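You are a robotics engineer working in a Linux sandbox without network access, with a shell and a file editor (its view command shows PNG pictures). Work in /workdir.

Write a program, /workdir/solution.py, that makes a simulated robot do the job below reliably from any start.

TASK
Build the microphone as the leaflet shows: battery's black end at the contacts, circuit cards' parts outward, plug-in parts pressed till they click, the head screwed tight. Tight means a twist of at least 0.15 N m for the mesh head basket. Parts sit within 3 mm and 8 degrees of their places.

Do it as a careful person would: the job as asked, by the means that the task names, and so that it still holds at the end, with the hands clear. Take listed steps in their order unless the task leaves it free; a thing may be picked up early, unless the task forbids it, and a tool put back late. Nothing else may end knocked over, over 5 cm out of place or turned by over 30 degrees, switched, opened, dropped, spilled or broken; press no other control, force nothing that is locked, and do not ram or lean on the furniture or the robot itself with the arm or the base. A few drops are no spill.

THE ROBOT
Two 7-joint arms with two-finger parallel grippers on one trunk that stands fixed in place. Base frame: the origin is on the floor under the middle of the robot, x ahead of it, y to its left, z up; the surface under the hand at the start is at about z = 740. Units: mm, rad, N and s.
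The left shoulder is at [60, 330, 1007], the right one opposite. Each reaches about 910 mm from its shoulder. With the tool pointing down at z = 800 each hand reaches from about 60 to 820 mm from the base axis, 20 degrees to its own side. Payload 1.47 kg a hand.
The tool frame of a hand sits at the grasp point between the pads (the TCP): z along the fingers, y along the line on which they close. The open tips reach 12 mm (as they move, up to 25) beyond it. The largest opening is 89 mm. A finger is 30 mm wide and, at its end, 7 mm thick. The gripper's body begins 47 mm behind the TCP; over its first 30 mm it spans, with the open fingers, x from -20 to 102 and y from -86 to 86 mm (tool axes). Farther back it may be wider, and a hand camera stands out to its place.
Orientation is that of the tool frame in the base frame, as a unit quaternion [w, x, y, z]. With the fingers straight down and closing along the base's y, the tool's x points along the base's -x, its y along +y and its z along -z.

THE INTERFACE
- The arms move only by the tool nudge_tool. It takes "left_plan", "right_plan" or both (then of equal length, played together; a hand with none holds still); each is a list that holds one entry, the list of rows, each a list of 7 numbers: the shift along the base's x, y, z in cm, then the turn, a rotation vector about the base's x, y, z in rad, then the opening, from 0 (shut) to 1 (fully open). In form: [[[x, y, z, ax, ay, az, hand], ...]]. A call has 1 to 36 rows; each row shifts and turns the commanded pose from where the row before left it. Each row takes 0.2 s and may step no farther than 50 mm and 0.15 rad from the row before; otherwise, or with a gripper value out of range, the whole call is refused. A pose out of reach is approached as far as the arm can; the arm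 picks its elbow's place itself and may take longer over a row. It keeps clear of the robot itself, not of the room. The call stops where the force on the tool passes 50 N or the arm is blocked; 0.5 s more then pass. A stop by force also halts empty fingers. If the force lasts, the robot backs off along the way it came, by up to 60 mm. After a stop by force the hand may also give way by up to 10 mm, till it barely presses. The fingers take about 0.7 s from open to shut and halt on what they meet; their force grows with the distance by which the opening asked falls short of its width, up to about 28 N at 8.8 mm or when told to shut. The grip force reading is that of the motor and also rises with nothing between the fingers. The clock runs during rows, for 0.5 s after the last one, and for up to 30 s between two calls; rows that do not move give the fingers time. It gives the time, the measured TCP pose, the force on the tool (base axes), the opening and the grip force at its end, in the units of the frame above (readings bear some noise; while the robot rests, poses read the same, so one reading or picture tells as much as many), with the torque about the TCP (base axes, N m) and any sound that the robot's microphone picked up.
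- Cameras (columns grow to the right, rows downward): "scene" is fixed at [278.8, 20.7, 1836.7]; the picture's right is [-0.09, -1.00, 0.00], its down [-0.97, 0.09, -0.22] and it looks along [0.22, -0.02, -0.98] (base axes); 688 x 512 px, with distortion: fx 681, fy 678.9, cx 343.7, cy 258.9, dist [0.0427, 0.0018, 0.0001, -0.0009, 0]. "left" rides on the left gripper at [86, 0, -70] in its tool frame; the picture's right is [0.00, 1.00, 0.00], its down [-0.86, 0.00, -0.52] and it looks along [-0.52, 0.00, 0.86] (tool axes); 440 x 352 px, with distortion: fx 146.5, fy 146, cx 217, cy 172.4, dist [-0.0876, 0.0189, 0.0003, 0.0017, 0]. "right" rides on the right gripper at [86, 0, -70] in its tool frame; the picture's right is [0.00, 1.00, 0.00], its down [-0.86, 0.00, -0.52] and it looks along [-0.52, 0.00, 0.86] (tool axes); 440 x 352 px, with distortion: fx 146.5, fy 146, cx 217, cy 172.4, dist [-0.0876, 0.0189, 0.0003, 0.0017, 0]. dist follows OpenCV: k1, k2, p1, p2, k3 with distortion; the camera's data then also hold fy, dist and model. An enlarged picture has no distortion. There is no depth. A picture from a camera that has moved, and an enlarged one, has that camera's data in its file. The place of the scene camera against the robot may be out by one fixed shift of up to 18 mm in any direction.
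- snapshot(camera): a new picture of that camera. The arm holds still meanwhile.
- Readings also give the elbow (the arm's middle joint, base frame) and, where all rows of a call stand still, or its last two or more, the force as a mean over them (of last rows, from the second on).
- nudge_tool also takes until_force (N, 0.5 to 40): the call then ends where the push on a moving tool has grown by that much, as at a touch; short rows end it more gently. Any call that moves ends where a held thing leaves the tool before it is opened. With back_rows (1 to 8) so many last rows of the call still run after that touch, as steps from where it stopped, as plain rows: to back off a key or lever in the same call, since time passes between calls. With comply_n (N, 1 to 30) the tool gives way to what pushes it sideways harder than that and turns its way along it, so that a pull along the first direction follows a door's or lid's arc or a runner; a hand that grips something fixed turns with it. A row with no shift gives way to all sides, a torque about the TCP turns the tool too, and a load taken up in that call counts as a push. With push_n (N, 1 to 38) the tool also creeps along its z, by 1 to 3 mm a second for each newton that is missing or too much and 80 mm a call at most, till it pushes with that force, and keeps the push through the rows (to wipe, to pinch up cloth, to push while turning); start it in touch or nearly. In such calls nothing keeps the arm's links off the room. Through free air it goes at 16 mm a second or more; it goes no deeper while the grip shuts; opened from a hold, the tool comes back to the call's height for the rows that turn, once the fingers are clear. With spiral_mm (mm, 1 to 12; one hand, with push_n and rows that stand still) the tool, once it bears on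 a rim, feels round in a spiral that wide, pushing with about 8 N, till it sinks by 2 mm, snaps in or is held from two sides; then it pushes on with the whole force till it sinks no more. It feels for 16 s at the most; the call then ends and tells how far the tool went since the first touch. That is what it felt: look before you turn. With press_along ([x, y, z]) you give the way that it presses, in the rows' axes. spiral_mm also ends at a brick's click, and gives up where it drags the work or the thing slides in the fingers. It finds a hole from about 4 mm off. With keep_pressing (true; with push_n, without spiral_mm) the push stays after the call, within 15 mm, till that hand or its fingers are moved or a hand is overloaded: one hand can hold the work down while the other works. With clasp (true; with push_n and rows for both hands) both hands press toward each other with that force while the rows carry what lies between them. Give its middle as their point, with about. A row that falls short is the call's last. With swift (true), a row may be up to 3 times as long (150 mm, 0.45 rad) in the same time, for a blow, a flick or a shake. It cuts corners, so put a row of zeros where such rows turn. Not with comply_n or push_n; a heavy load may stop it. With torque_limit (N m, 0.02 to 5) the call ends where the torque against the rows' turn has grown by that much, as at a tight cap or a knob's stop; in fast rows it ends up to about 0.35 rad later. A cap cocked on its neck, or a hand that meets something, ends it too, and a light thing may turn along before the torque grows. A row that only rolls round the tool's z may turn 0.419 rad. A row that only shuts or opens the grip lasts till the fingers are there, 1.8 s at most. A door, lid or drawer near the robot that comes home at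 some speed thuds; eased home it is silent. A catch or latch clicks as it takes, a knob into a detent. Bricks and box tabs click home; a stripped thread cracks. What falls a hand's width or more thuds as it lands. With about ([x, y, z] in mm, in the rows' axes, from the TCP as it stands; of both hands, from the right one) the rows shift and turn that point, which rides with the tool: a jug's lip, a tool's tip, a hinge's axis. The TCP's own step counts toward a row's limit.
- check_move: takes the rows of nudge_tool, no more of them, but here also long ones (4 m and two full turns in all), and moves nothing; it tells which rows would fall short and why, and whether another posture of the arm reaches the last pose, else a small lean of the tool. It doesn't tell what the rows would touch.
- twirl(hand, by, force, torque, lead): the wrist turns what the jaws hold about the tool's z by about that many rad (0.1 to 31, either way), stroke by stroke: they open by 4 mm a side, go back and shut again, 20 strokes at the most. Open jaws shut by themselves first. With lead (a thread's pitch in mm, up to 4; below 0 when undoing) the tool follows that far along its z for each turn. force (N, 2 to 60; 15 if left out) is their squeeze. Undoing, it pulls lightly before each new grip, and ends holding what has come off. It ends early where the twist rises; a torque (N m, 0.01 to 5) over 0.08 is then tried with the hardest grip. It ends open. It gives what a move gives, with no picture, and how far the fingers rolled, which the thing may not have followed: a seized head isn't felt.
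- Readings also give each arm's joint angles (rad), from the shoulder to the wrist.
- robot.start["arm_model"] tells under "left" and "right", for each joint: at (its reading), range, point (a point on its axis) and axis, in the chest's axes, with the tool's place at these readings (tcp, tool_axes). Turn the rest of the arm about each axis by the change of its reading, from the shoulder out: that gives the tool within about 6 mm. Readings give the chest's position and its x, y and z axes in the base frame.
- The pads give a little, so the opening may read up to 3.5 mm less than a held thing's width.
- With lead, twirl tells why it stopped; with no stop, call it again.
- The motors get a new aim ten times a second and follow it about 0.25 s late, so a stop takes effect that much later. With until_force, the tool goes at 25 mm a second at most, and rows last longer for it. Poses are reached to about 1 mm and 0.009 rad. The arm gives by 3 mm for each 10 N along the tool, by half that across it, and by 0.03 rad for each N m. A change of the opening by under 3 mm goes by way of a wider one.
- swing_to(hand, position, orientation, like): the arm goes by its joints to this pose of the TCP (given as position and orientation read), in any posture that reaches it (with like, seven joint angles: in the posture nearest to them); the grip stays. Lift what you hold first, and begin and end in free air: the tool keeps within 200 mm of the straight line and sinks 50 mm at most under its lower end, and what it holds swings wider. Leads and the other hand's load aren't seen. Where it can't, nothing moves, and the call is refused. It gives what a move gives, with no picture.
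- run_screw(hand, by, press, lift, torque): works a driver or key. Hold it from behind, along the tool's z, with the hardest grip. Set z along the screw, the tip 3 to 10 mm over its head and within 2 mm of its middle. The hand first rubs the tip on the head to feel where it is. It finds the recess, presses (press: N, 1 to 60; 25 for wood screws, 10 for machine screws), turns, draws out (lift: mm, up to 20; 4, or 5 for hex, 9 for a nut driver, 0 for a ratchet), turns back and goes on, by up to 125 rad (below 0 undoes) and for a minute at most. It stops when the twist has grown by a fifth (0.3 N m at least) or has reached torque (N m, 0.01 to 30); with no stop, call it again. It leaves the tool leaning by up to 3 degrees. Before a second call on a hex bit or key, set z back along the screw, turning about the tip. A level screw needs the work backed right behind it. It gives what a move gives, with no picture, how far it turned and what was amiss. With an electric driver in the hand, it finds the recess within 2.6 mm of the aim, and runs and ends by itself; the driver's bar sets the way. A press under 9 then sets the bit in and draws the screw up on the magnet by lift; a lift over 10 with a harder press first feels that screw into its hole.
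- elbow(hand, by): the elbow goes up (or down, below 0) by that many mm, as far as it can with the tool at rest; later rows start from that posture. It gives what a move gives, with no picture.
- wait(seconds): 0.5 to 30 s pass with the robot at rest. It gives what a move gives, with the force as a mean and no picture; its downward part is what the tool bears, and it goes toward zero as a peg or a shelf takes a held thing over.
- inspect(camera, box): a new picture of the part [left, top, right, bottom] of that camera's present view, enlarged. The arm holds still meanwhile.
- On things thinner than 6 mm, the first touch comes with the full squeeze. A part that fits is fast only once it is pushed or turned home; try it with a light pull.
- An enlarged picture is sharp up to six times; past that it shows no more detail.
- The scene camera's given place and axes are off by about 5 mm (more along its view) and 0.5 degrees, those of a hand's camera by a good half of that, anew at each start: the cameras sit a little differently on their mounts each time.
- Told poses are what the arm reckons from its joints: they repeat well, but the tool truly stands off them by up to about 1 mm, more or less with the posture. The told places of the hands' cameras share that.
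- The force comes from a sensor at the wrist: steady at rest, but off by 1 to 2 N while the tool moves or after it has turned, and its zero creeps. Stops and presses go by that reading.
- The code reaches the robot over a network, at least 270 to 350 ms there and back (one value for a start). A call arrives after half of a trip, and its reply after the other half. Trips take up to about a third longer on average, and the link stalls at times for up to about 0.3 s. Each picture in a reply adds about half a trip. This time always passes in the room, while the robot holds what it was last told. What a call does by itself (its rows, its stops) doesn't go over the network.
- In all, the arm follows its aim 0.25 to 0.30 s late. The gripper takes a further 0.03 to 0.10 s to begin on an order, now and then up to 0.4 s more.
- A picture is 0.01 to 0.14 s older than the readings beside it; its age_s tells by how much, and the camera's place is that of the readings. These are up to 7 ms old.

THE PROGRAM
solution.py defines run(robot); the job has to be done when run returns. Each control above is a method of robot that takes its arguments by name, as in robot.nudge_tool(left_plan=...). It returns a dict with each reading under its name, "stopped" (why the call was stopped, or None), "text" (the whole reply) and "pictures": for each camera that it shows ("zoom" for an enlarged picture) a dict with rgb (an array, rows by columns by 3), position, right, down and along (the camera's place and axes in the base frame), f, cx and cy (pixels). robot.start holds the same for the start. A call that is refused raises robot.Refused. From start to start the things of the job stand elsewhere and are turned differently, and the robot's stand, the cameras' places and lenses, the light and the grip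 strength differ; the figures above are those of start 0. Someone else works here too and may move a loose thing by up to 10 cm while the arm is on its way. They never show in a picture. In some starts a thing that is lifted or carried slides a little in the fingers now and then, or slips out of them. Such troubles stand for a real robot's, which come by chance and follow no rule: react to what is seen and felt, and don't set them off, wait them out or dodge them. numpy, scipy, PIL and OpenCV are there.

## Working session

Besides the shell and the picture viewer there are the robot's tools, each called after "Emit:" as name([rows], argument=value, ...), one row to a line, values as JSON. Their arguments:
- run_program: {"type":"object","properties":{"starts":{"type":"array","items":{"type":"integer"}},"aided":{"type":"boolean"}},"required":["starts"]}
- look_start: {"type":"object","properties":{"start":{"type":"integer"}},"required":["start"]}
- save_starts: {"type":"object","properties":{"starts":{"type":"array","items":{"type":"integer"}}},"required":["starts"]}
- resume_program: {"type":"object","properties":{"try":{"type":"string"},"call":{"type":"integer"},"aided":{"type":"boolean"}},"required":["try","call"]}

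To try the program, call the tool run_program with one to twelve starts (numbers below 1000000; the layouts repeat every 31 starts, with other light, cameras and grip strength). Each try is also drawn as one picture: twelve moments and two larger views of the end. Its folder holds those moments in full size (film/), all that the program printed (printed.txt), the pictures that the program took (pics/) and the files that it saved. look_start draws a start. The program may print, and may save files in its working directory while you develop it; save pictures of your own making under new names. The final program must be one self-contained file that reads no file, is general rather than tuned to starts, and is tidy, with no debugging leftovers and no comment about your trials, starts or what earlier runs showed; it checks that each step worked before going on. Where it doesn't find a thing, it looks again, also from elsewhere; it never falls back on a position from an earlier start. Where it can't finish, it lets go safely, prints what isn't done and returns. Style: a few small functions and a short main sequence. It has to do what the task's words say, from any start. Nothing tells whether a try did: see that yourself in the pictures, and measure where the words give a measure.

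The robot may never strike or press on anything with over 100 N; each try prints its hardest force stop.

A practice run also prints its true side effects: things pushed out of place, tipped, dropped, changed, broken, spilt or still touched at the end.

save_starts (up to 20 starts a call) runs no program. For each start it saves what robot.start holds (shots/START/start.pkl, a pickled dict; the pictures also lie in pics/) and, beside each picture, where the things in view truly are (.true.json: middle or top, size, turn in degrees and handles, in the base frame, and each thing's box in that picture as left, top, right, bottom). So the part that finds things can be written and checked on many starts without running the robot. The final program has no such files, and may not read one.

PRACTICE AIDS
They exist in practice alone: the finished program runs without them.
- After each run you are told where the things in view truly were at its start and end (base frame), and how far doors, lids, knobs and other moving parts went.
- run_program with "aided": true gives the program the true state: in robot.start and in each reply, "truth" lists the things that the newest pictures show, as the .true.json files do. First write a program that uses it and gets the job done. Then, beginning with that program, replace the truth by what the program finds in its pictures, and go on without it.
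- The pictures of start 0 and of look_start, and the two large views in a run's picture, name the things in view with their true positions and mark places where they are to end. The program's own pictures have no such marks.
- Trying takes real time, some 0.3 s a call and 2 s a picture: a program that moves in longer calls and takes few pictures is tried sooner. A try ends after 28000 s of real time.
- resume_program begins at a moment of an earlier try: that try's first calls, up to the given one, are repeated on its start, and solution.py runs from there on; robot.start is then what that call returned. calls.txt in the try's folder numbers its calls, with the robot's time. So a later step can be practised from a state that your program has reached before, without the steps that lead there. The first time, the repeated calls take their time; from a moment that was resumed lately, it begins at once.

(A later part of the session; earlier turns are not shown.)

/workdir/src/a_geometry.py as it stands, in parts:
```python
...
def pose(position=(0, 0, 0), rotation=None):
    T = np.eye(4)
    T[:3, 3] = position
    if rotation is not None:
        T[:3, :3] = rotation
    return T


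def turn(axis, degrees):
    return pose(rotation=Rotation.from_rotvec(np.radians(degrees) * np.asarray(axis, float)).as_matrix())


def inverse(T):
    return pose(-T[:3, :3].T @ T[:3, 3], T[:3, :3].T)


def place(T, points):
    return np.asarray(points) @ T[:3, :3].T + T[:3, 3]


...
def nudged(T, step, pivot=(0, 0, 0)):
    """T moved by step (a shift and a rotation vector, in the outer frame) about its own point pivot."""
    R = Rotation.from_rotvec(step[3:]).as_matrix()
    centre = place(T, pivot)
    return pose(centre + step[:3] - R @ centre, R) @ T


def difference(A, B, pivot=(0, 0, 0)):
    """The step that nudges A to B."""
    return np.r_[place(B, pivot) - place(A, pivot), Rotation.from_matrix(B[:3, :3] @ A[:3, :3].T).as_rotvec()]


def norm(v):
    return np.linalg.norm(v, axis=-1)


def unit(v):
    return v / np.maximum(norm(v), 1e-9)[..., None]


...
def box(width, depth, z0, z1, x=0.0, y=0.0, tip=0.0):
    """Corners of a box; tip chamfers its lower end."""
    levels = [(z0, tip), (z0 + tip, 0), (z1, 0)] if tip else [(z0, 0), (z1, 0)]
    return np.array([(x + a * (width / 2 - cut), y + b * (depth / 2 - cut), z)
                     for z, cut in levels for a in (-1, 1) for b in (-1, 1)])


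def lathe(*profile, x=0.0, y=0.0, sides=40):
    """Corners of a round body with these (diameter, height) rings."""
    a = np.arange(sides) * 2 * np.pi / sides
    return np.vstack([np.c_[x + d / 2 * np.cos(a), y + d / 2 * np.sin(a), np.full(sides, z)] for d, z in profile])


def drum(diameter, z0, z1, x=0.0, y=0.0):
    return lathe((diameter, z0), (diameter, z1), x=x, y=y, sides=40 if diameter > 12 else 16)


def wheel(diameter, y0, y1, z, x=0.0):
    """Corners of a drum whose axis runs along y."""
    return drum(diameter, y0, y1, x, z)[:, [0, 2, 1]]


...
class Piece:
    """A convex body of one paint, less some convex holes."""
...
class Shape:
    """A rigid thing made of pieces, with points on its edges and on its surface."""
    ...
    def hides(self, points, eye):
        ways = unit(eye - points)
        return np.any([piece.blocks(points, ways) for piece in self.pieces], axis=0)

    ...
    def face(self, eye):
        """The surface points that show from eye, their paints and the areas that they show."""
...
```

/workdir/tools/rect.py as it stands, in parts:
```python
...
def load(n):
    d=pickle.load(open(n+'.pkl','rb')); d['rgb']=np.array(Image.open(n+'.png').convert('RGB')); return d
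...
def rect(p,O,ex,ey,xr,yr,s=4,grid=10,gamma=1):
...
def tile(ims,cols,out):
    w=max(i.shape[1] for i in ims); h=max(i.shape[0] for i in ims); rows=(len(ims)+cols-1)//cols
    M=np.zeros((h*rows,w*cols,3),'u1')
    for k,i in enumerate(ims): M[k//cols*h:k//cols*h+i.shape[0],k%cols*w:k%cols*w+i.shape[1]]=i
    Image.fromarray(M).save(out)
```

View /workdir/view/a.png

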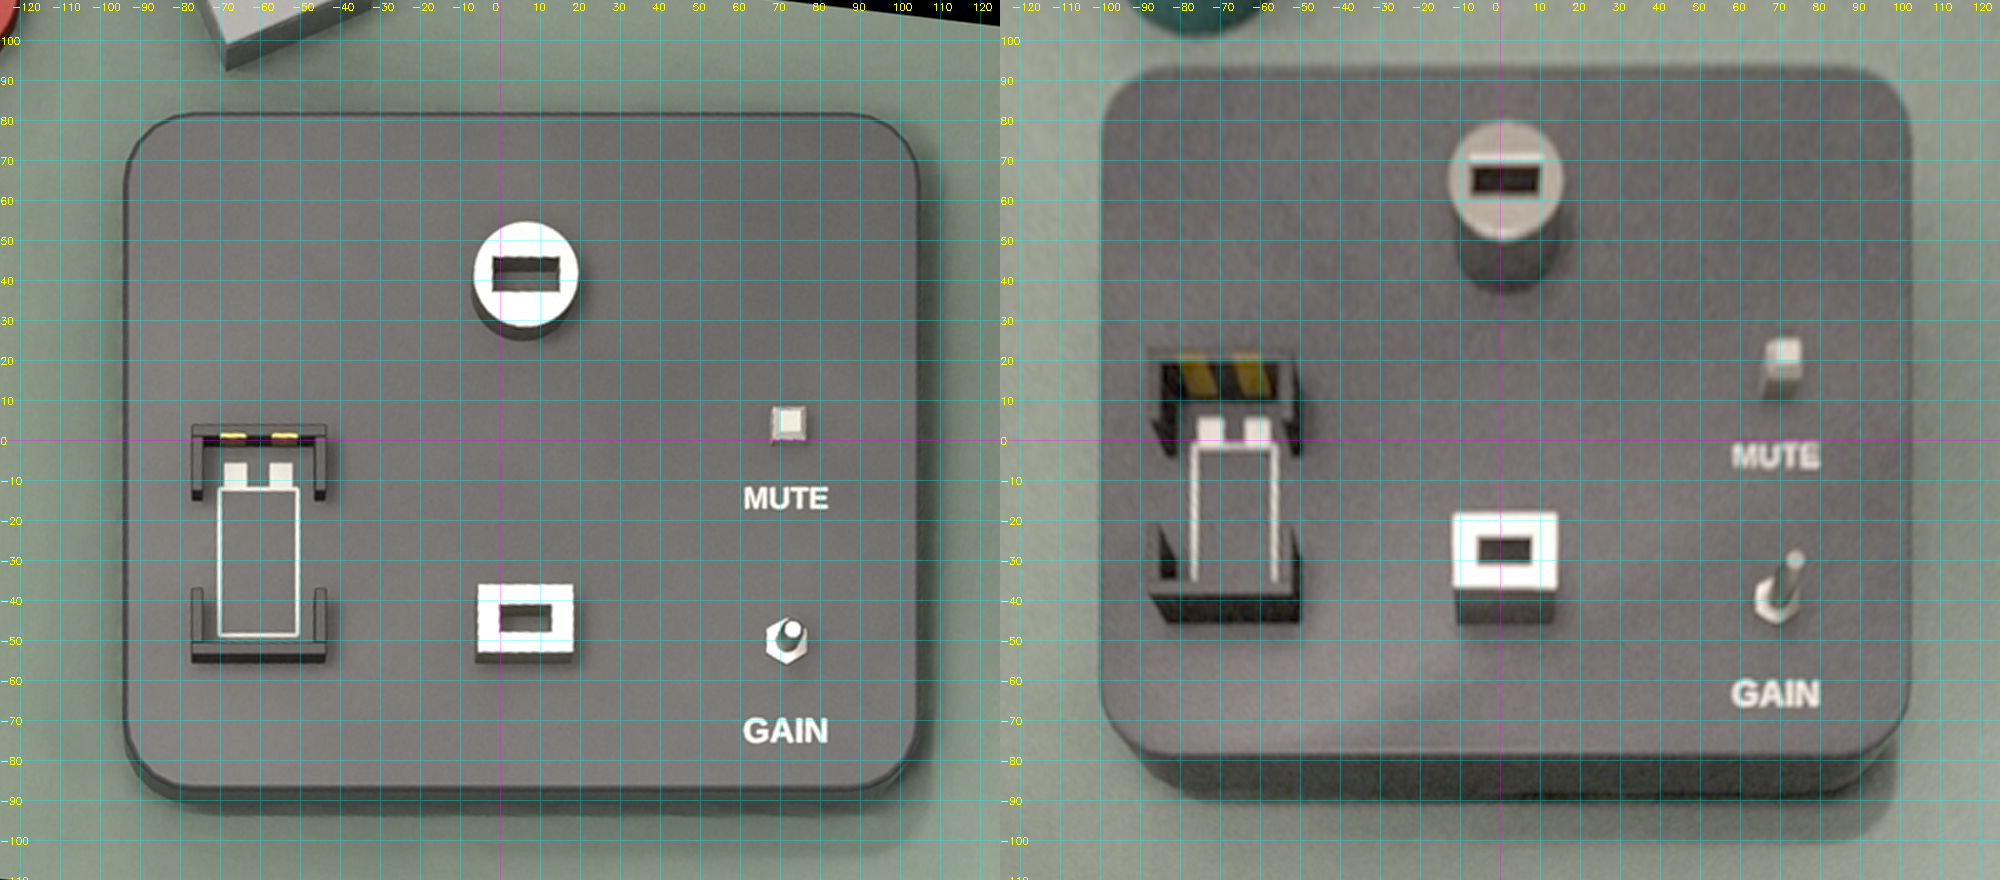

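```bash
cd /workdir; cat > src/b_shapes.py <<'E'
# ---------------------------------------------------------------- the kit

def rounded(width, depth, radius, z0, z1):
    return np.vstack([lathe((2 * radius, z0), (2 * radius, z1), x=a * (width / 2 - radius), y=b * (depth / 2 - radius),
                            sides=16) for a in (-1, 1) for b in (-1, 1)])


TOP = 22.0  # height of the desk base's top face

SHAPES = {
    "base": Shape(
        Piece("slate", rounded(199.6, 169.6, 18, 0, TOP - 0.2)),
        Piece("steel", drum(26, TOP, TOP + 13, y=40), box(17, 9, TOP, TOP + 13, y=40)),
        Piece("steel", box(24, 17, TOP, TOP + 12, y=-45), box(13, 7, TOP, TOP + 12, y=-45)),
        Piece("grey", box(7.5, 7.5, TOP + 9, TOP, 66, 5)),
        Piece("steel", lathe((6, TOP), (6, TOP + 14), (4, TOP + 17), x=66, y=-48, sides=16)),
        Piece("slate", box(34, 16, TOP, TOP + 12, -66, -4.5), box(28, 13, TOP, TOP + 12, -66, -6)),
        Piece("slate", box(34, 16, TOP, TOP + 12, -66, -45.5), box(28, 13, TOP, TOP + 12, -66, -44))),
    "battery": Shape(
        Piece("yellow", box(26, 34.5, 0, 16.6, y=-7.2)),
        Piece("black", box(26, 10.5, 0, 16.6, y=15.3)),
        Piece("steel", wheel(8, 20.5, 24.5, 8.5, 6.5)),
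        Piece("steel", wheel(6, 20.5, 24.5, 8.5, -6.5))),
    "rubber ring": Shape(Piece("red", drum(44, 0, 13), drum(27, 0, 13))),
    "mute cap": Shape(Piece("red", box(17.7, 17.7, 0, 14.8), box(8.5, 8.5, 0, 9))),
    "gain knob": Shape(
        Piece("steel", drum(25.6, 0, 12), drum(7, 0, 12)),
        Piece("steel", drum(25, 12, 17.6))),
    "battery cover": Shape(Piece("grey", box(40.5, 63.5, 0, 21.5), box(35.5, 58.5, 0, 19))),
    "frame": Shape(
        Piece("steel", box(16, 8, 0, 12, tip=2)),
        Piece("steel", lathe((36, 12), (46, 25), (48, 33))),
        Piece("steel", lathe((40, 33), (40, 37), (37, 39))),
        *[Piece("gold", box(7, 16, 39, 104, x=15.5 * side), box(3, 2.8, 39, 104, 13.5 * side, 3.5),
                box(3, 2.8, 39, 104, 13.5 * side, -3.5)) for side in (-1, 1)],
        *[Piece("steel", lathe((3.4, 104), (3.4, 110), (1.5, 112), x=16.5 * side, sides=12)) for side in (-1, 1)]),
    "card": Shape(
        Piece("green", box(28, 2, 0, 62)),
        Piece("blue", drum(5.5, 20, 32, 6, -3.8)),
        Piece("red", box(9, 4.5, 20, 31, -3, -3.3)),
        Piece("black", box(14, 2, 37, 43, y=-2))),
    "tube": Shape(Piece("teal", drum(48, 0, 72), drum(42, 0, 72))),
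    "deck": Shape(
        Piece("steel", drum(52, 0, 4), drum(4.2, 0, 4, 16.5), drum(4.2, 0, 4, -16.5)),
        Piece("steel", drum(43, 4, 19), drum(39, 4, 19)),
        Piece("steel", box(19, 14, 4, 13), box(11, 7, 4, 13))),
    "saddle": Shape(
        Piece("black", box(10, 6, 0, 8, tip=1.5)),
        Piece("black", box(18, 13, 8, 25), box(9, 5, 18, 25))),
    "capsule": Shape(
        Piece("gold", box(8, 4, 0, 6, tip=1)),
        Piece("gold", box(14, 9, 6, 12)),
        Piece("steel", wheel(30, -5, 5, 25)),
        Piece("gold", wheel(23, -5.1, 5.1, 25))),
    "brass ring": Shape(Piece("gold", drum(52, 0, 8), drum(44.5, 0, 8))),
    "basket": Shape(
        Piece("steel", drum(51.6, 0, 12), drum(45, 0, 12)),
        Piece("mesh", drum(51, 12, 60), drum(45, 12, 60)),
        Piece("steel", lathe((51, 60), (44, 67), (32, 71), (14, 73)))),
    "pop filter": Shape(
        Piece("black", box(12, 6, 0, 10, tip=1.5)),
        Piece("black", box(20, 14, 10, 40)),
        Piece("black", drum(7, 40, 110)),
        Piece("black", wheel(90, -5, 5, 153), wheel(78, -5, -1, 153), wheel(78, 1, 5, 153))),
}


E
cat > src/c_fit.py <<'E'
# ---------------------------------------------------------------- fitting shapes to pictures

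class View:
    """A picture without distortion, and the pose of the camera that took it."""

    def __init__(self, rgb, camera, f, centre, blockers=()):
        self.rgb, self.camera, self.f, self.centre = rgb, camera, f, np.asarray(centre, float)
        self.blockers = list(blockers)
        smooth = cv2.GaussianBlur(rgb.astype(np.float32), (0, 0), 1.0)
        self.slopes = [cv2.Sobel(smooth, cv2.CV_32F, *d, ksize=1) / 2 for d in ((1, 0), (0, 1))]
        grain = np.percentile(norm(self.slopes[0][::3, ::3]), 30)
        self.faint = 0.5 + 1.5 * grain + 0.012 * norm(cv2.blur(smooth, (7, 7)))

    @property
    def eye(self):
        return self.camera[:3, 3]

    def project(self, points):
        local = place(inverse(self.camera), points)
        return self.centre + self.f * local[..., :2] / np.maximum(local[..., 2:], 1.0)

    def scale(self, point):
        """Pixels per mm at this point."""
        return self.f / max((point - self.eye) @ self.camera[:3, 2], 1.0)

    def on_level(self, pixels, z):
        """The points at height z that show at these pixels."""
        flat = (np.asarray(pixels, float) - self.centre) / self.f
        ways = np.concatenate([flat, np.ones_like(flat[..., :1])], axis=-1) @ self.camera[:3, :3].T
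        return self.eye + ways * ((z - self.eye[2]) / ways[..., 2])[..., None]

    def shows(self, points, others=()):
        """Which points lie in the picture, hidden neither by the hand nor by the others (shape, pose)."""
        uv = self.project(points)
        seen = np.all((uv > 2) & (uv < np.array(self.rgb.shape[1::-1]) - 3), axis=1)
        for shape, T in [*self.blockers, *others]:
            centre = place(T, shape.centre)
            near = seen & (norm(np.cross(centre - points, unit(self.eye - points))) < shape.radius)
            if near.any():
                seen[near] = ~shape.hides(place(inverse(T), points[near]), place(inverse(T), self.eye))
        return seen

    def outline(self, shape, T, others=()):
        """The edge points of a shape that show: places, pixels, normals in the picture and lengths in mm."""
        rows = shape.outline(place(inverse(T), self.eye))
        rows = rows[self.shows(place(T, rows[:, :3]), others)]
        points = place(T, rows[:, :3])
        uv = self.project(points)
        along = (self.project(place(T, rows[:, :3] + 0.1 * rows[:, 3:6])) - uv) / 0.1
        lengths = rows[:, 12] * norm(along) / self.scale(place(T, shape.centre))
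        return points, uv, unit(along)[:, ::-1] * [1, -1], lengths

    def edges_near(self, uv, normals, reach):
        """For each pixel the offsets of the four clearest edges along its normal, and their clarity (0 to 1)."""
        steps = np.arange(-reach - 1, reach + 2)
        along = normals[:, ::-1] * [-1, 1]
        slope_x = slope_y = 0
        for aside in (-1.5, 0, 1.5):
            grid = ((uv + aside * along)[:, None] + steps[:, None] * normals[:, None]).astype(np.float32)
            slope_x = slope_x + cv2.remap(self.slopes[0], grid, None, cv2.INTER_LINEAR) / 3
            slope_y = slope_y + cv2.remap(self.slopes[1], grid, None, cv2.INTER_LINEAR) / 3
        across = norm(slope_x * normals[:, :1, None] + slope_y * normals[:, 1:, None])
        askew = norm(slope_x * along[:, :1, None] + slope_y * along[:, 1:, None])
        before, here, after = across[:, :-2], across[:, 1:-1], across[:, 2:]
        strength = np.maximum(here - askew[:, 1:-1], 0) * ((here >= before) & (here > after))
        strength /= cv2.remap(self.faint, grid, None, cv2.INTER_NEAREST, borderMode=cv2.BORDER_REPLICATE)[:, 1:-1]
        offsets = steps[1:-1] + np.clip((before - after) / np.minimum(2 * (before + after - 2 * here), -1e-6), -1, 1)
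        best = np.argsort(-strength, axis=1)[:, :4]
        strength = np.take_along_axis(strength, best, 1)
        return np.take_along_axis(offsets, best, 1), strength ** 2 / (strength ** 2 + 1)


def trust(shift, tilt, axes=np.eye(3)):
    """Weights for a pose known to so many mm along, and degrees about, the given axes."""
    weights = np.zeros((6, 6))
    weights[:3, :3] = axes @ np.diag(np.ones(3) / np.square(shift)) @ axes.T
    weights[3:, 3:] = axes @ np.diag(np.ones(3) / np.square(np.radians(tilt))) @ axes.T
    return weights


def match_edges(view, shape, T, others, reach):
    """Edges within reach (mm) of a shape's outline: offsets in mm, clarities, lengths, and how the
    outline shifts with a step of the shape and with a step of the camera."""
    points, uv, normals, lengths = view.outline(shape, T, others)
    if not len(points):
        return np.zeros((0, 4)), np.zeros((0, 4)), lengths, np.zeros((0, 12))
    centre, R = place(T, shape.centre), view.camera[:3, :3]
    scale = view.scale(centre)
    offsets, clarity = view.edges_near(uv, normals, int(max(3, reach * scale)))
    flat = (uv - view.centre) / view.f
    way = np.c_[normals, -np.sum(normals * flat, axis=1)] @ R.T
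    way *= (view.f / scale / ((points - view.eye) @ R[:, 2]))[:, None]
    slopes = np.c_[way, np.cross(points - centre, way), -way @ R, -np.cross(points - view.eye, way) @ R]
    return offsets / scale, clarity, lengths, slopes


def solve_step(matches, spreads, weights, pull):
    """The step that brings the outlines onto their edges, against a prior that pulls toward a step."""
    offsets, clarity, lengths, slopes = (np.concatenate(part) for part in zip(*matches))
    slopes, step = slopes[:, :len(pull)], np.zeros(len(pull))
    for spread in spreads:
        belief = clarity * np.exp(-0.5 * ((offsets - (slopes @ step)[:, None]) / spread) ** 2)
        belief *= (0.1 * lengths / (belief.sum(axis=1) + 0.15))[:, None] / max(spread, 0.3) ** 2
        step = np.linalg.solve(slopes.T @ (belief.sum(axis=1)[:, None] * slopes) + weights,
                               slopes.T @ (belief * offsets).sum(axis=1) + weights @ pull)
    return step


def edge_stages(views, point, reach):
    """Pairs of search reach and spreads, from coarse to as fine as the pictures allow."""
    finest = max(0.22, 0.7 / max(view.scale(point) for view in views))
    widths = [w for w in (8.0, 4.0, 2.0, 1.0) if 2.5 * finest < w <= max(reach, 1.0)]
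    return [(w * 1.5, np.geomspace(w / 2, w / 4, 6)) for w in widths] + [(4 * finest, [finest] * 6)]


def fit(shape, T, views, weights, others=(), reach=4.0, anchor=None):
    """The pose near T in which the shape's outline lies on the edges of the views."""
    anchor = T if anchor is None else anchor
    for width, spreads in edge_stages(views, place(T, shape.centre), reach):
        matches = [match_edges(view, shape, T, others, width) for view in views]
        T = nudged(T, solve_step(matches, spreads, weights, difference(T, anchor, shape.centre)), shape.centre)
    return T


def support(shape, T, views, others=()):
    """The share of the outline that lies on edges, and the length of the outline that shows."""
    found = total = 0.0
    for view in views:
        spread = max(0.35, 0.8 / view.scale(place(T, shape.centre)))
        offsets, clarity, lengths, _ = match_edges(view, shape, T, others, 2.5 * spread)
        found += lengths @ (clarity * np.exp(-0.5 * (offsets / spread) ** 2)).max(axis=1, initial=0)
        total += lengths.sum()
    return found / max(total, 1.0), total


def fit_mount(shape, T, views, others=()):
    """The shape's pose, and the correction to the pose of the camera that took all these views."""
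    mount, anchor = np.eye(4), T
    weights = np.zeros((12, 12))
    weights[:6, :6], weights[6:, 6:] = trust(20, 5), trust(4, 0.5)
    for width, spreads in edge_stages(views, T[:3, 3], 8.0) + edge_stages(views, T[:3, 3], 1.0):
        matches = [match_edges(view, shape, T, others, width) for view in views]
        pull = np.r_[difference(T, anchor, shape.centre), difference(mount, np.eye(4))]
        step = solve_step(matches, spreads, weights, pull)
        T, change = nudged(T, step[:6], shape.centre), nudged(np.eye(4), step[6:])
        mount = mount @ change
        for view in views:
            view.camera = view.camera @ change
    return T, mount


E
cat > /tmp/a.py <<'E'
import pickle,glob,numpy as np
from scipy.spatial.transform import Rotation as Rot
M=[]
for f in glob.glob('runs/00[46]*/*.pkl'):
    d=pickle.load(open(f,'rb'))
    if d['cam']=='scene': continue
    q=d['read'][d['cam']+'_orientation']; R=Rot.from_quat(q[1:]+q[:1]).as_matrix()
    M.append(np.r_[R.T@(d['position']-d['read'][d['cam']+'_position']),R.T@d['along'],R.T@d['right']])
print(np.mean(M,0).round(4),np.std(M,0).round(4),len(M))
E
python3 /tmp/a.py
```

```text
[ 8.63267e+01 -1.23600e-01 -7.02471e+01 -5.16900e-01  4.00000e-04
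  8.56000e-01  5.00000e-04  1.00000e+00 -1.00000e-04] [4.486e-01 3.240e-01 3.670e-01 7.000e-04 1.200e-03 4.000e-04 1.600e-03
 0.000e+00 1.000e-03] 151
```

```bash
cd /workdir; cat > /tmp/a.py <<'E'
import pickle,glob,numpy as np,collections
np.set_printoptions(suppress=True,linewidth=200)
from scipy.spatial.transform import Rotation as Rot
M=collections.defaultdict(list)
for f in glob.glob('runs/00[46]*/*.pkl'):
    d=pickle.load(open(f,'rb'))
    if d['cam']=='scene': continue
    q=d['read'][d['cam']+'_orientation']; R=Rot.from_quat(q[1:]+q[:1]).as_matrix()
    M[f.split('/')[1],d['cam']].append(np.r_[R.T@(d['position']-d['read'][d['cam']+'_position']),R.T@d['along']])
for k,m in M.items(): print(k,np.mean(m,0).round(3),np.std(m,0).round(3),len(m))
for s in range(6):
    d=pickle.load(open(f'shots/{s}/start.pkl','rb'))
    for h in('left','right'):
        q=d[h+'_orientation']; R=Rot.from_quat(q[1:]+q[:1]).as_matrix(); p=d['pictures'][h]
        print(s,h,(R.T@(p['position']-d[h+'_position'])).round(2),(R.T@p['along']).round(4),p['f'],p['cx'],p['cy'],p['dist'])
E
python3 /tmp/a.py
```

```text
('004_start4', 'left') [ 86.386   0.085 -70.464  -0.517   0.      0.856] [0.283 0.192 0.226 0.001 0.001 0.001] 20
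('004_start4', 'right') [ 86.296  -0.639 -69.639  -0.518  -0.      0.856] [0.252 0.301 0.38  0.001 0.001 0.001] 12
('006_start4', 'right') [ 86.706  -0.247 -70.067  -0.517   0.001   0.856] [0.47  0.238 0.3   0.    0.001 0.   ] 48
('006_start4', 'left') [ 85.967   0.094 -70.483  -0.517   0.001   0.856] [0.226 0.203 0.108 0.001 0.001 0.   ] 39
('004_start0', 'left') [ 86.26   -0.195 -70.445  -0.516  -0.001   0.856] [0.219 0.293 0.196 0.001 0.001 0.   ] 26
('004_start0', 'right') [ 85.782   0.093 -69.788  -0.516  -0.      0.856] [0.22  0.261 0.269 0.001 0.001 0.   ] 6
0 left [ 86.24  -0.2  -70.43] [-0.5174 -0.0004  0.8558] 146.5 217.0 172.4 [-0.0876  0.0189  0.0003  0.0017  0.    ]
0 right [ 85.94   0.25 -69.53] [-0.5172  0.      0.8559] 146.5 217.0 172.4 [-0.0876  0.0189  0.0003  0.0017  0.    ]
1 left [ 86.3   0.  -70.4] [-0.5166  0.0009  0.8563] 146.5 217.0 172.4 [-0.0876  0.0189  0.0003  0.0017  0.    ]
1 right [ 86.2   0.4 -69.7] [-0.5167  0.0008  0.8561] 146.5 217.0 172.4 [-0.0876  0.0189  0.0003  0.0017  0.    ]
2 left [ 86.16   0.   -70.57] [-0.5152 -0.0005  0.8571] 146.5 217.0 172.4 [-0.0876  0.0189  0.0003  0.0017  0.    ]
2 right [ 85.66  -0.3  -69.67] [-0.5153 -0.0006  0.857 ] 146.5 217.0 172.4 [-0.0876  0.0189  0.0003  0.0017  0.    ]
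3 left [ 85.9    0.27 -70.4 ] [-0.5161 -0.0001  0.8565] 146.5 217.0 172.4 [-0.0876  0.0189  0.0003  0.0017  0.    ]
3 right [ 86.8    0.04 -69.6 ] [-0.5168  0.0001  0.8562] 146.5 217.0 172.4 [-0.0876  0.0189  0.0003  0.0017  0.    ]
4 left [ 86.6   -0.03 -70.4 ] [-0.5176  0.0007  0.8557] 146.5 217.0 172.4 [-0.0876  0.0189  0.0003  0.0017  0.    ]
4 right [ 86.1   -0.43 -69.4 ] [-0.5165 -0.001   0.8563] 146.5 217.0 172.4 [-0.0876  0.0189  0.0003  0.0017  0.    ]
5 left [ 86.3   -0.03 -70.5 ] [-0.5168 -0.0014  0.8562] 146.5 217.0 172.4 [-0.0876  0.0189  0.0003  0.0017  0.    ]
5 right [ 86.1   -0.23 -69.6 ] [-0.5171 -0.0014  0.8559] 146.5 217.0 172.4 [-0.0876  0.0189  0.0003  0.0017  0.    ]
```

```bash
cd /workdir; cat > src/e_arm.py <<'E'
# ---------------------------------------------------------------- the arms

DOWN = pose(rotation=np.diag([-1.0, 1.0, -1.0]))
CAMERA = pose((86.2, 0, -70), np.array([[0, 1, 0], [-0.856, 0, -0.517], [-0.517, 0, 0.856]]).T)
WIDE = 88.8


def tip(opening):
    """How far the finger tips reach beyond the grasp point."""
    return np.sqrt(55 ** 2 - (opening / 2 - 8.5) ** 2) - 30


def balls(xs, ys, zs, radius):
    return [(*centre, radius) for centre in itertools.product(xs, ys, zs)]


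def finger_balls(opening):
    """The fingers and their links as rows of centre and radius, in the tool's frame."""
    half, end = opening / 2, tip(opening)
    knuckle = np.array([np.interp(opening, (0, 53, WIDE), v) for v in ((52, 70, 81), (-45, -52, -67))])
    rows = balls(np.linspace(-13, 13, 7), [half + 3.2], end - np.linspace(3.2, 37, 8), 3.2)
    rows += balls((-4, 4), [half + 8.5], end - np.linspace(13, 37, 5), 4.5)
    rows += balls((-7, 7), [half + 12], [end - 46], 8)
    for share in (0.33, 0.66, 1):
        y, z = (1 - share) * np.array([half + 12, end - 46]) + share * knuckle
        rows.append((0, y, z, 9))
    return np.vstack([rows, np.array(rows) * [1, -1, 1, 1]])


BODY_BALLS = np.array(balls((-12, 3, 19), np.linspace(-41, 41, 6), [-59], 13) + balls([3], (-26, 0, 26), (-80, -105), 31)
                      + balls([0], (-15, 15), [-135], 39) + balls([0], [0], (-170, -200, -230), 40)
                      + balls([-44], [0], (-92, -110), 22) + [(91, 0, -82, 26), (65, 0, -106, 14)])


def hand_balls(opening):
    return np.vstack([finger_balls(opening), BODY_BALLS])


def hand_shape(opening):
    """What of a hand shows in its own camera."""
    half, end = opening / 2, tip(opening)
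    pads = [box(34, 8.5, end - 42, end + 1, y=side * (half + 3.4)) for side in (-1, 1)]
    ribs = [box(30, 30, -50, end - 35, y=side * (half + 16)) for side in (-1, 1)]
    ribs += [box(18, 9, end - 42, end - 7, y=side * (half + 10)) for side in (-1, 1)]
    return Shape(*[Piece("black", corners) for corners in pads + ribs + [box(56, 108, -70, -46, x=4)]])


class Linkage:
    """An arm's joints."""
    EASY = np.array([0, 0.2, 0, 1.7, 0, 1.1, 0])

    def __init__(self, model, chest):
        self.at, self.axes = np.array(model["at"]), unit(np.array(model["axis"]))
        self.points = np.array(model["point"]) + chest
        self.tool = pose(np.array(model["tcp"]) + chest, Rotation.from_matrix(np.array(model["tool_axes"]).T).as_matrix())
        self.low, self.high = np.array(model["range"]).T + [[0.14], [-0.14]]
        self.low[3] = 0.68
        self.shoulder = self.points[0]

    def forward(self, q):
        """For rows of joint angles: the tool's poses, and the joints' points and axes."""
        T, points, axes = np.tile(np.eye(4), (len(q), 1, 1)), [], []
        for point, axis, change in zip(self.points, self.axes, (q - self.at).T):
            points.append(T[:, :3, :3] @ point + T[:, :3, 3])
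            axes.append(T[:, :3, :3] @ axis)
            step = np.tile(np.eye(4), (len(q), 1, 1))
            step[:, :3, :3] = Rotation.from_rotvec(change[:, None] * axis).as_matrix()
            step[:, :3, 3] = point - step[:, :3, :3] @ point
            T = T @ step
        return T @ self.tool, np.stack(points, axis=1), np.stack(axes, axis=1)

    def solve(self, goals, near=None):
        """Joint angles for these poses, easy ones or near the given ones, and which of them get there."""
        goals = np.asarray(goals)
        if near is None:
            out = goals[:, :3, 3] - 200 * goals[:, :3, 2] - self.shoulder
            q = np.tile(self.EASY, (len(goals), 1))
            q[:, 0] = np.arctan2(out[:, 1], out[:, 0]) * self.axes[0, 2]
        else:
            q = np.broadcast_to(near, (len(goals), 7)).copy()
        for count in range(45):
            T, points, axes = self.forward(q)
            twist = Rotation.from_matrix(goals[:, :3, :3] @ T[:, :3, :3].transpose(0, 2, 1)).as_rotvec()
            error = np.c_[(goals[:, :3, 3] - T[:, :3, 3]) / 300, twist]
            J = np.concatenate([np.cross(axes, T[:, None, :3, 3] - points) / 300, axes], axis=2).transpose(0, 2, 1)
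            if near is None and count == 0:
                q[:, 6] += np.sum(twist * axes[:, 6], axis=1)
                continue
            ease = np.zeros_like(q) if near is not None or count > 25 else -0.2 * q * [0, 0, 1, 0, 0.3, 0, 0]
            J = J * np.where(((q <= self.low) | (q >= self.high)) & (count % 3 > 0), 0.05, 1)[:, None]
            rest = (error - (J @ ease[..., None])[..., 0])[..., None]
            step = ease + (J.transpose(0, 2, 1) @ np.linalg.solve(J @ J.transpose(0, 2, 1) + 0.002 * np.eye(6), rest))[..., 0]
            q += step * np.minimum(1, 0.5 / np.abs(step).max(axis=1, initial=1e-9))[:, None]
            if near is None and count < 25:
                q[:, 6] = (q[:, 6] + np.pi) % (2 * np.pi) - np.pi
            q = np.clip(q, self.low, self.high)
            if norm(error).max() < 1e-3 and (near is not None or count > 25):
                break
        return q, norm(error) < 0.004

    def strain(self, q):
        """How near to their limits these postures are: 0 when easy, about 1 at a limit."""
        gap = np.minimum(q - self.low, self.high - q)
        return (np.clip(1 - gap / 0.45, 0, 1) ** 2).sum(axis=-1)

    def link_balls(self, points):
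        """Balls along the forearm and wrist, for rows of joint points."""
        elbow, wrist = points[:, 3], points[:, 5]
        centres = np.stack([wrist + share * (elbow - wrist) for share in (0, 0.15, 0.3, 0.5, 0.7, 1)], axis=1)
        return np.concatenate([centres, np.full((*centres.shape[:2], 1), 66.0)], axis=2)


E
cat > /tmp/a.py <<'E'
exec(open('src/a_geometry.py').read()); exec(open('src/e_arm.py').read())
import pickle,time
np.set_printoptions(precision=2,suppress=True,linewidth=160)
d=pickle.load(open('shots/0/start.pkl','rb'))
for h,sg in(('left',1),('right',-1)):
    L=Linkage(d['arm_model'][h],np.array(d['chest position']))
    q=np.tile(L.at,(8,1)); q[:,3]=np.linspace(0,.7,8)
    T,P,A=L.forward(q); print(norm(P[:,5]-P[:,0]))
    G=[pose((x,y*sg,z))@turn(Z,yaw*sg)@turn(Y,-t)@DOWN for x,y,z,yaw,t in [(500,0,800,0,0),(500,0,800,90,0),(500,0,800,180,0),(500,0,800,270,0),(500,0,800,-20,0),(500,0,800,-40,0),(690,0,800,0,0),(690,0,950,0,0),(860,200,780,0,30),(600,0,930,0,90),(600,0,930,-90,90),(300,0,780,0,0),(300,330,780,0,0),(250,480,1130,0,0),(600,-200,800,0,0)]]
    t=time.time(); q,ok=L.solve(G); print(time.time()-t)
    if h=='left':
        for a,b,c in zip(q,ok,L.strain(q)): print(a,b,round(c,2))
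    else: print(ok)
t=time.time(); L.solve(G*40); print(time.time()-t)
exec(open('src/b_shapes.py').read())
t=time.time(); exec(open('src/b_shapes.py').read()); print(time.time()-t)
for k,s in SHAPES.items():
    t=time.time(); o=s.outline(np.array([100,50,200.])); t1=time.time(); f=s.face(np.array([100,50,200.])); print(k,len(s.edges),len(s.skin),len(o),len(f[0]),round((t1-t)*1e3,1),round((time.time()-t1)*1e3,1))
t=time.time(); hand_shape(30); print(time.time()-t)
E
python3 /tmp/a.py
```

```text
[635.89 641.5  645.51 647.93 648.73 647.93 645.51 641.5 ]
0.014101982116699219
[ 0.64  0.48  0.    1.9  -0.    0.76 -2.5 ] True 0.01
[ 0.64  0.48  0.    1.9   0.    0.76 -0.93] True 0.0
[ 0.64  0.48 -0.    1.9   0.    0.76  0.64] True 0.0
[ 0.64  0.48 -0.    1.9   0.    0.76  2.21] True 0.0
[ 0.64  0.48  0.    1.9  -0.    0.76 -2.85] True 0.72
[ 0.98  0.51 -0.37  1.9   0.26  0.78  2.91] True 1.0
[ 0.48  1.12  0.    0.79  0.    1.23 -2.66] True 0.74
[ 0.48  0.96 -0.    0.68  0.    1.48 -2.66] False 1.19
[ 0.2   1.18 -0.05  0.95 -0.11  0.5  -2.87] True 0.98
[ 0.91  0.44 -0.12  2.14 -2.24  1.16 -0.39] True 0.0
[-0.    0.68  0.21  1.79  1.61  1.37  0.67] True 0.0
[ 0.94  0.16  0.    2.48 -0.    0.51 -2.2 ] True 0.0
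[-0.61 -0.47  0.81  3.02  0.67  0.56  2.7 ] True 1.27
[-0.67 -0.76  0.    2.2   0.    1.7   2.47] True 0.0
[ 0.78  1.2  -0.    0.68  0.    1.22 -2.37] False 1.0
[636.11 641.71 645.72 648.13 648.93 648.12 645.7  641.67]
0.013664960861206055
[ True  True  True  True  True  True  True False  True  True  True  True  True  True False]
0.09112405776977539
0.41959071159362793
base 2128 5702 988 2175 1.4 2.0
battery 384 702 217 342 0.4 0.4
rubber ring 480 1089 168 493 0.2 0.4
mute cap 172 1131 111 479 0.2 0.3
gain knob 672 1345 122 569 0.3 0.6
battery cover 346 1040 189 379 0.2 0.3
frame 1876 925 601 319 1.5 1.0
card 404 455 152 201 0.3 0.3
tube 1760 1363 268 481 0.4 0.5
deck 1068 1526 399 611 0.8 1.1
saddle 228 842 114 352 0.2 0.3
capsule 668 771 121 342 0.4 0.5
brass ring 480 623 202 301 0.2 0.3
basket 2600 1431 306 393 1.0 1.0
pop filter 1548 1352 512 575 0.8 0.8
0.0266876220703125
```

```bash
cd /workdir; cat > /tmp/a.py <<'E'
import sys; sys.path.insert(0,'tools')
from rect import *
p=load('runs/004_start4/sc')
a=rect(p,[530,-60,749],[0,-1,0],[1,0,0],(-560,560),(-260,620),1.6,50,.8)
tile([a],1,'view/a.png')
E
python3 /tmp/a.py
```

```text
(no output)
```

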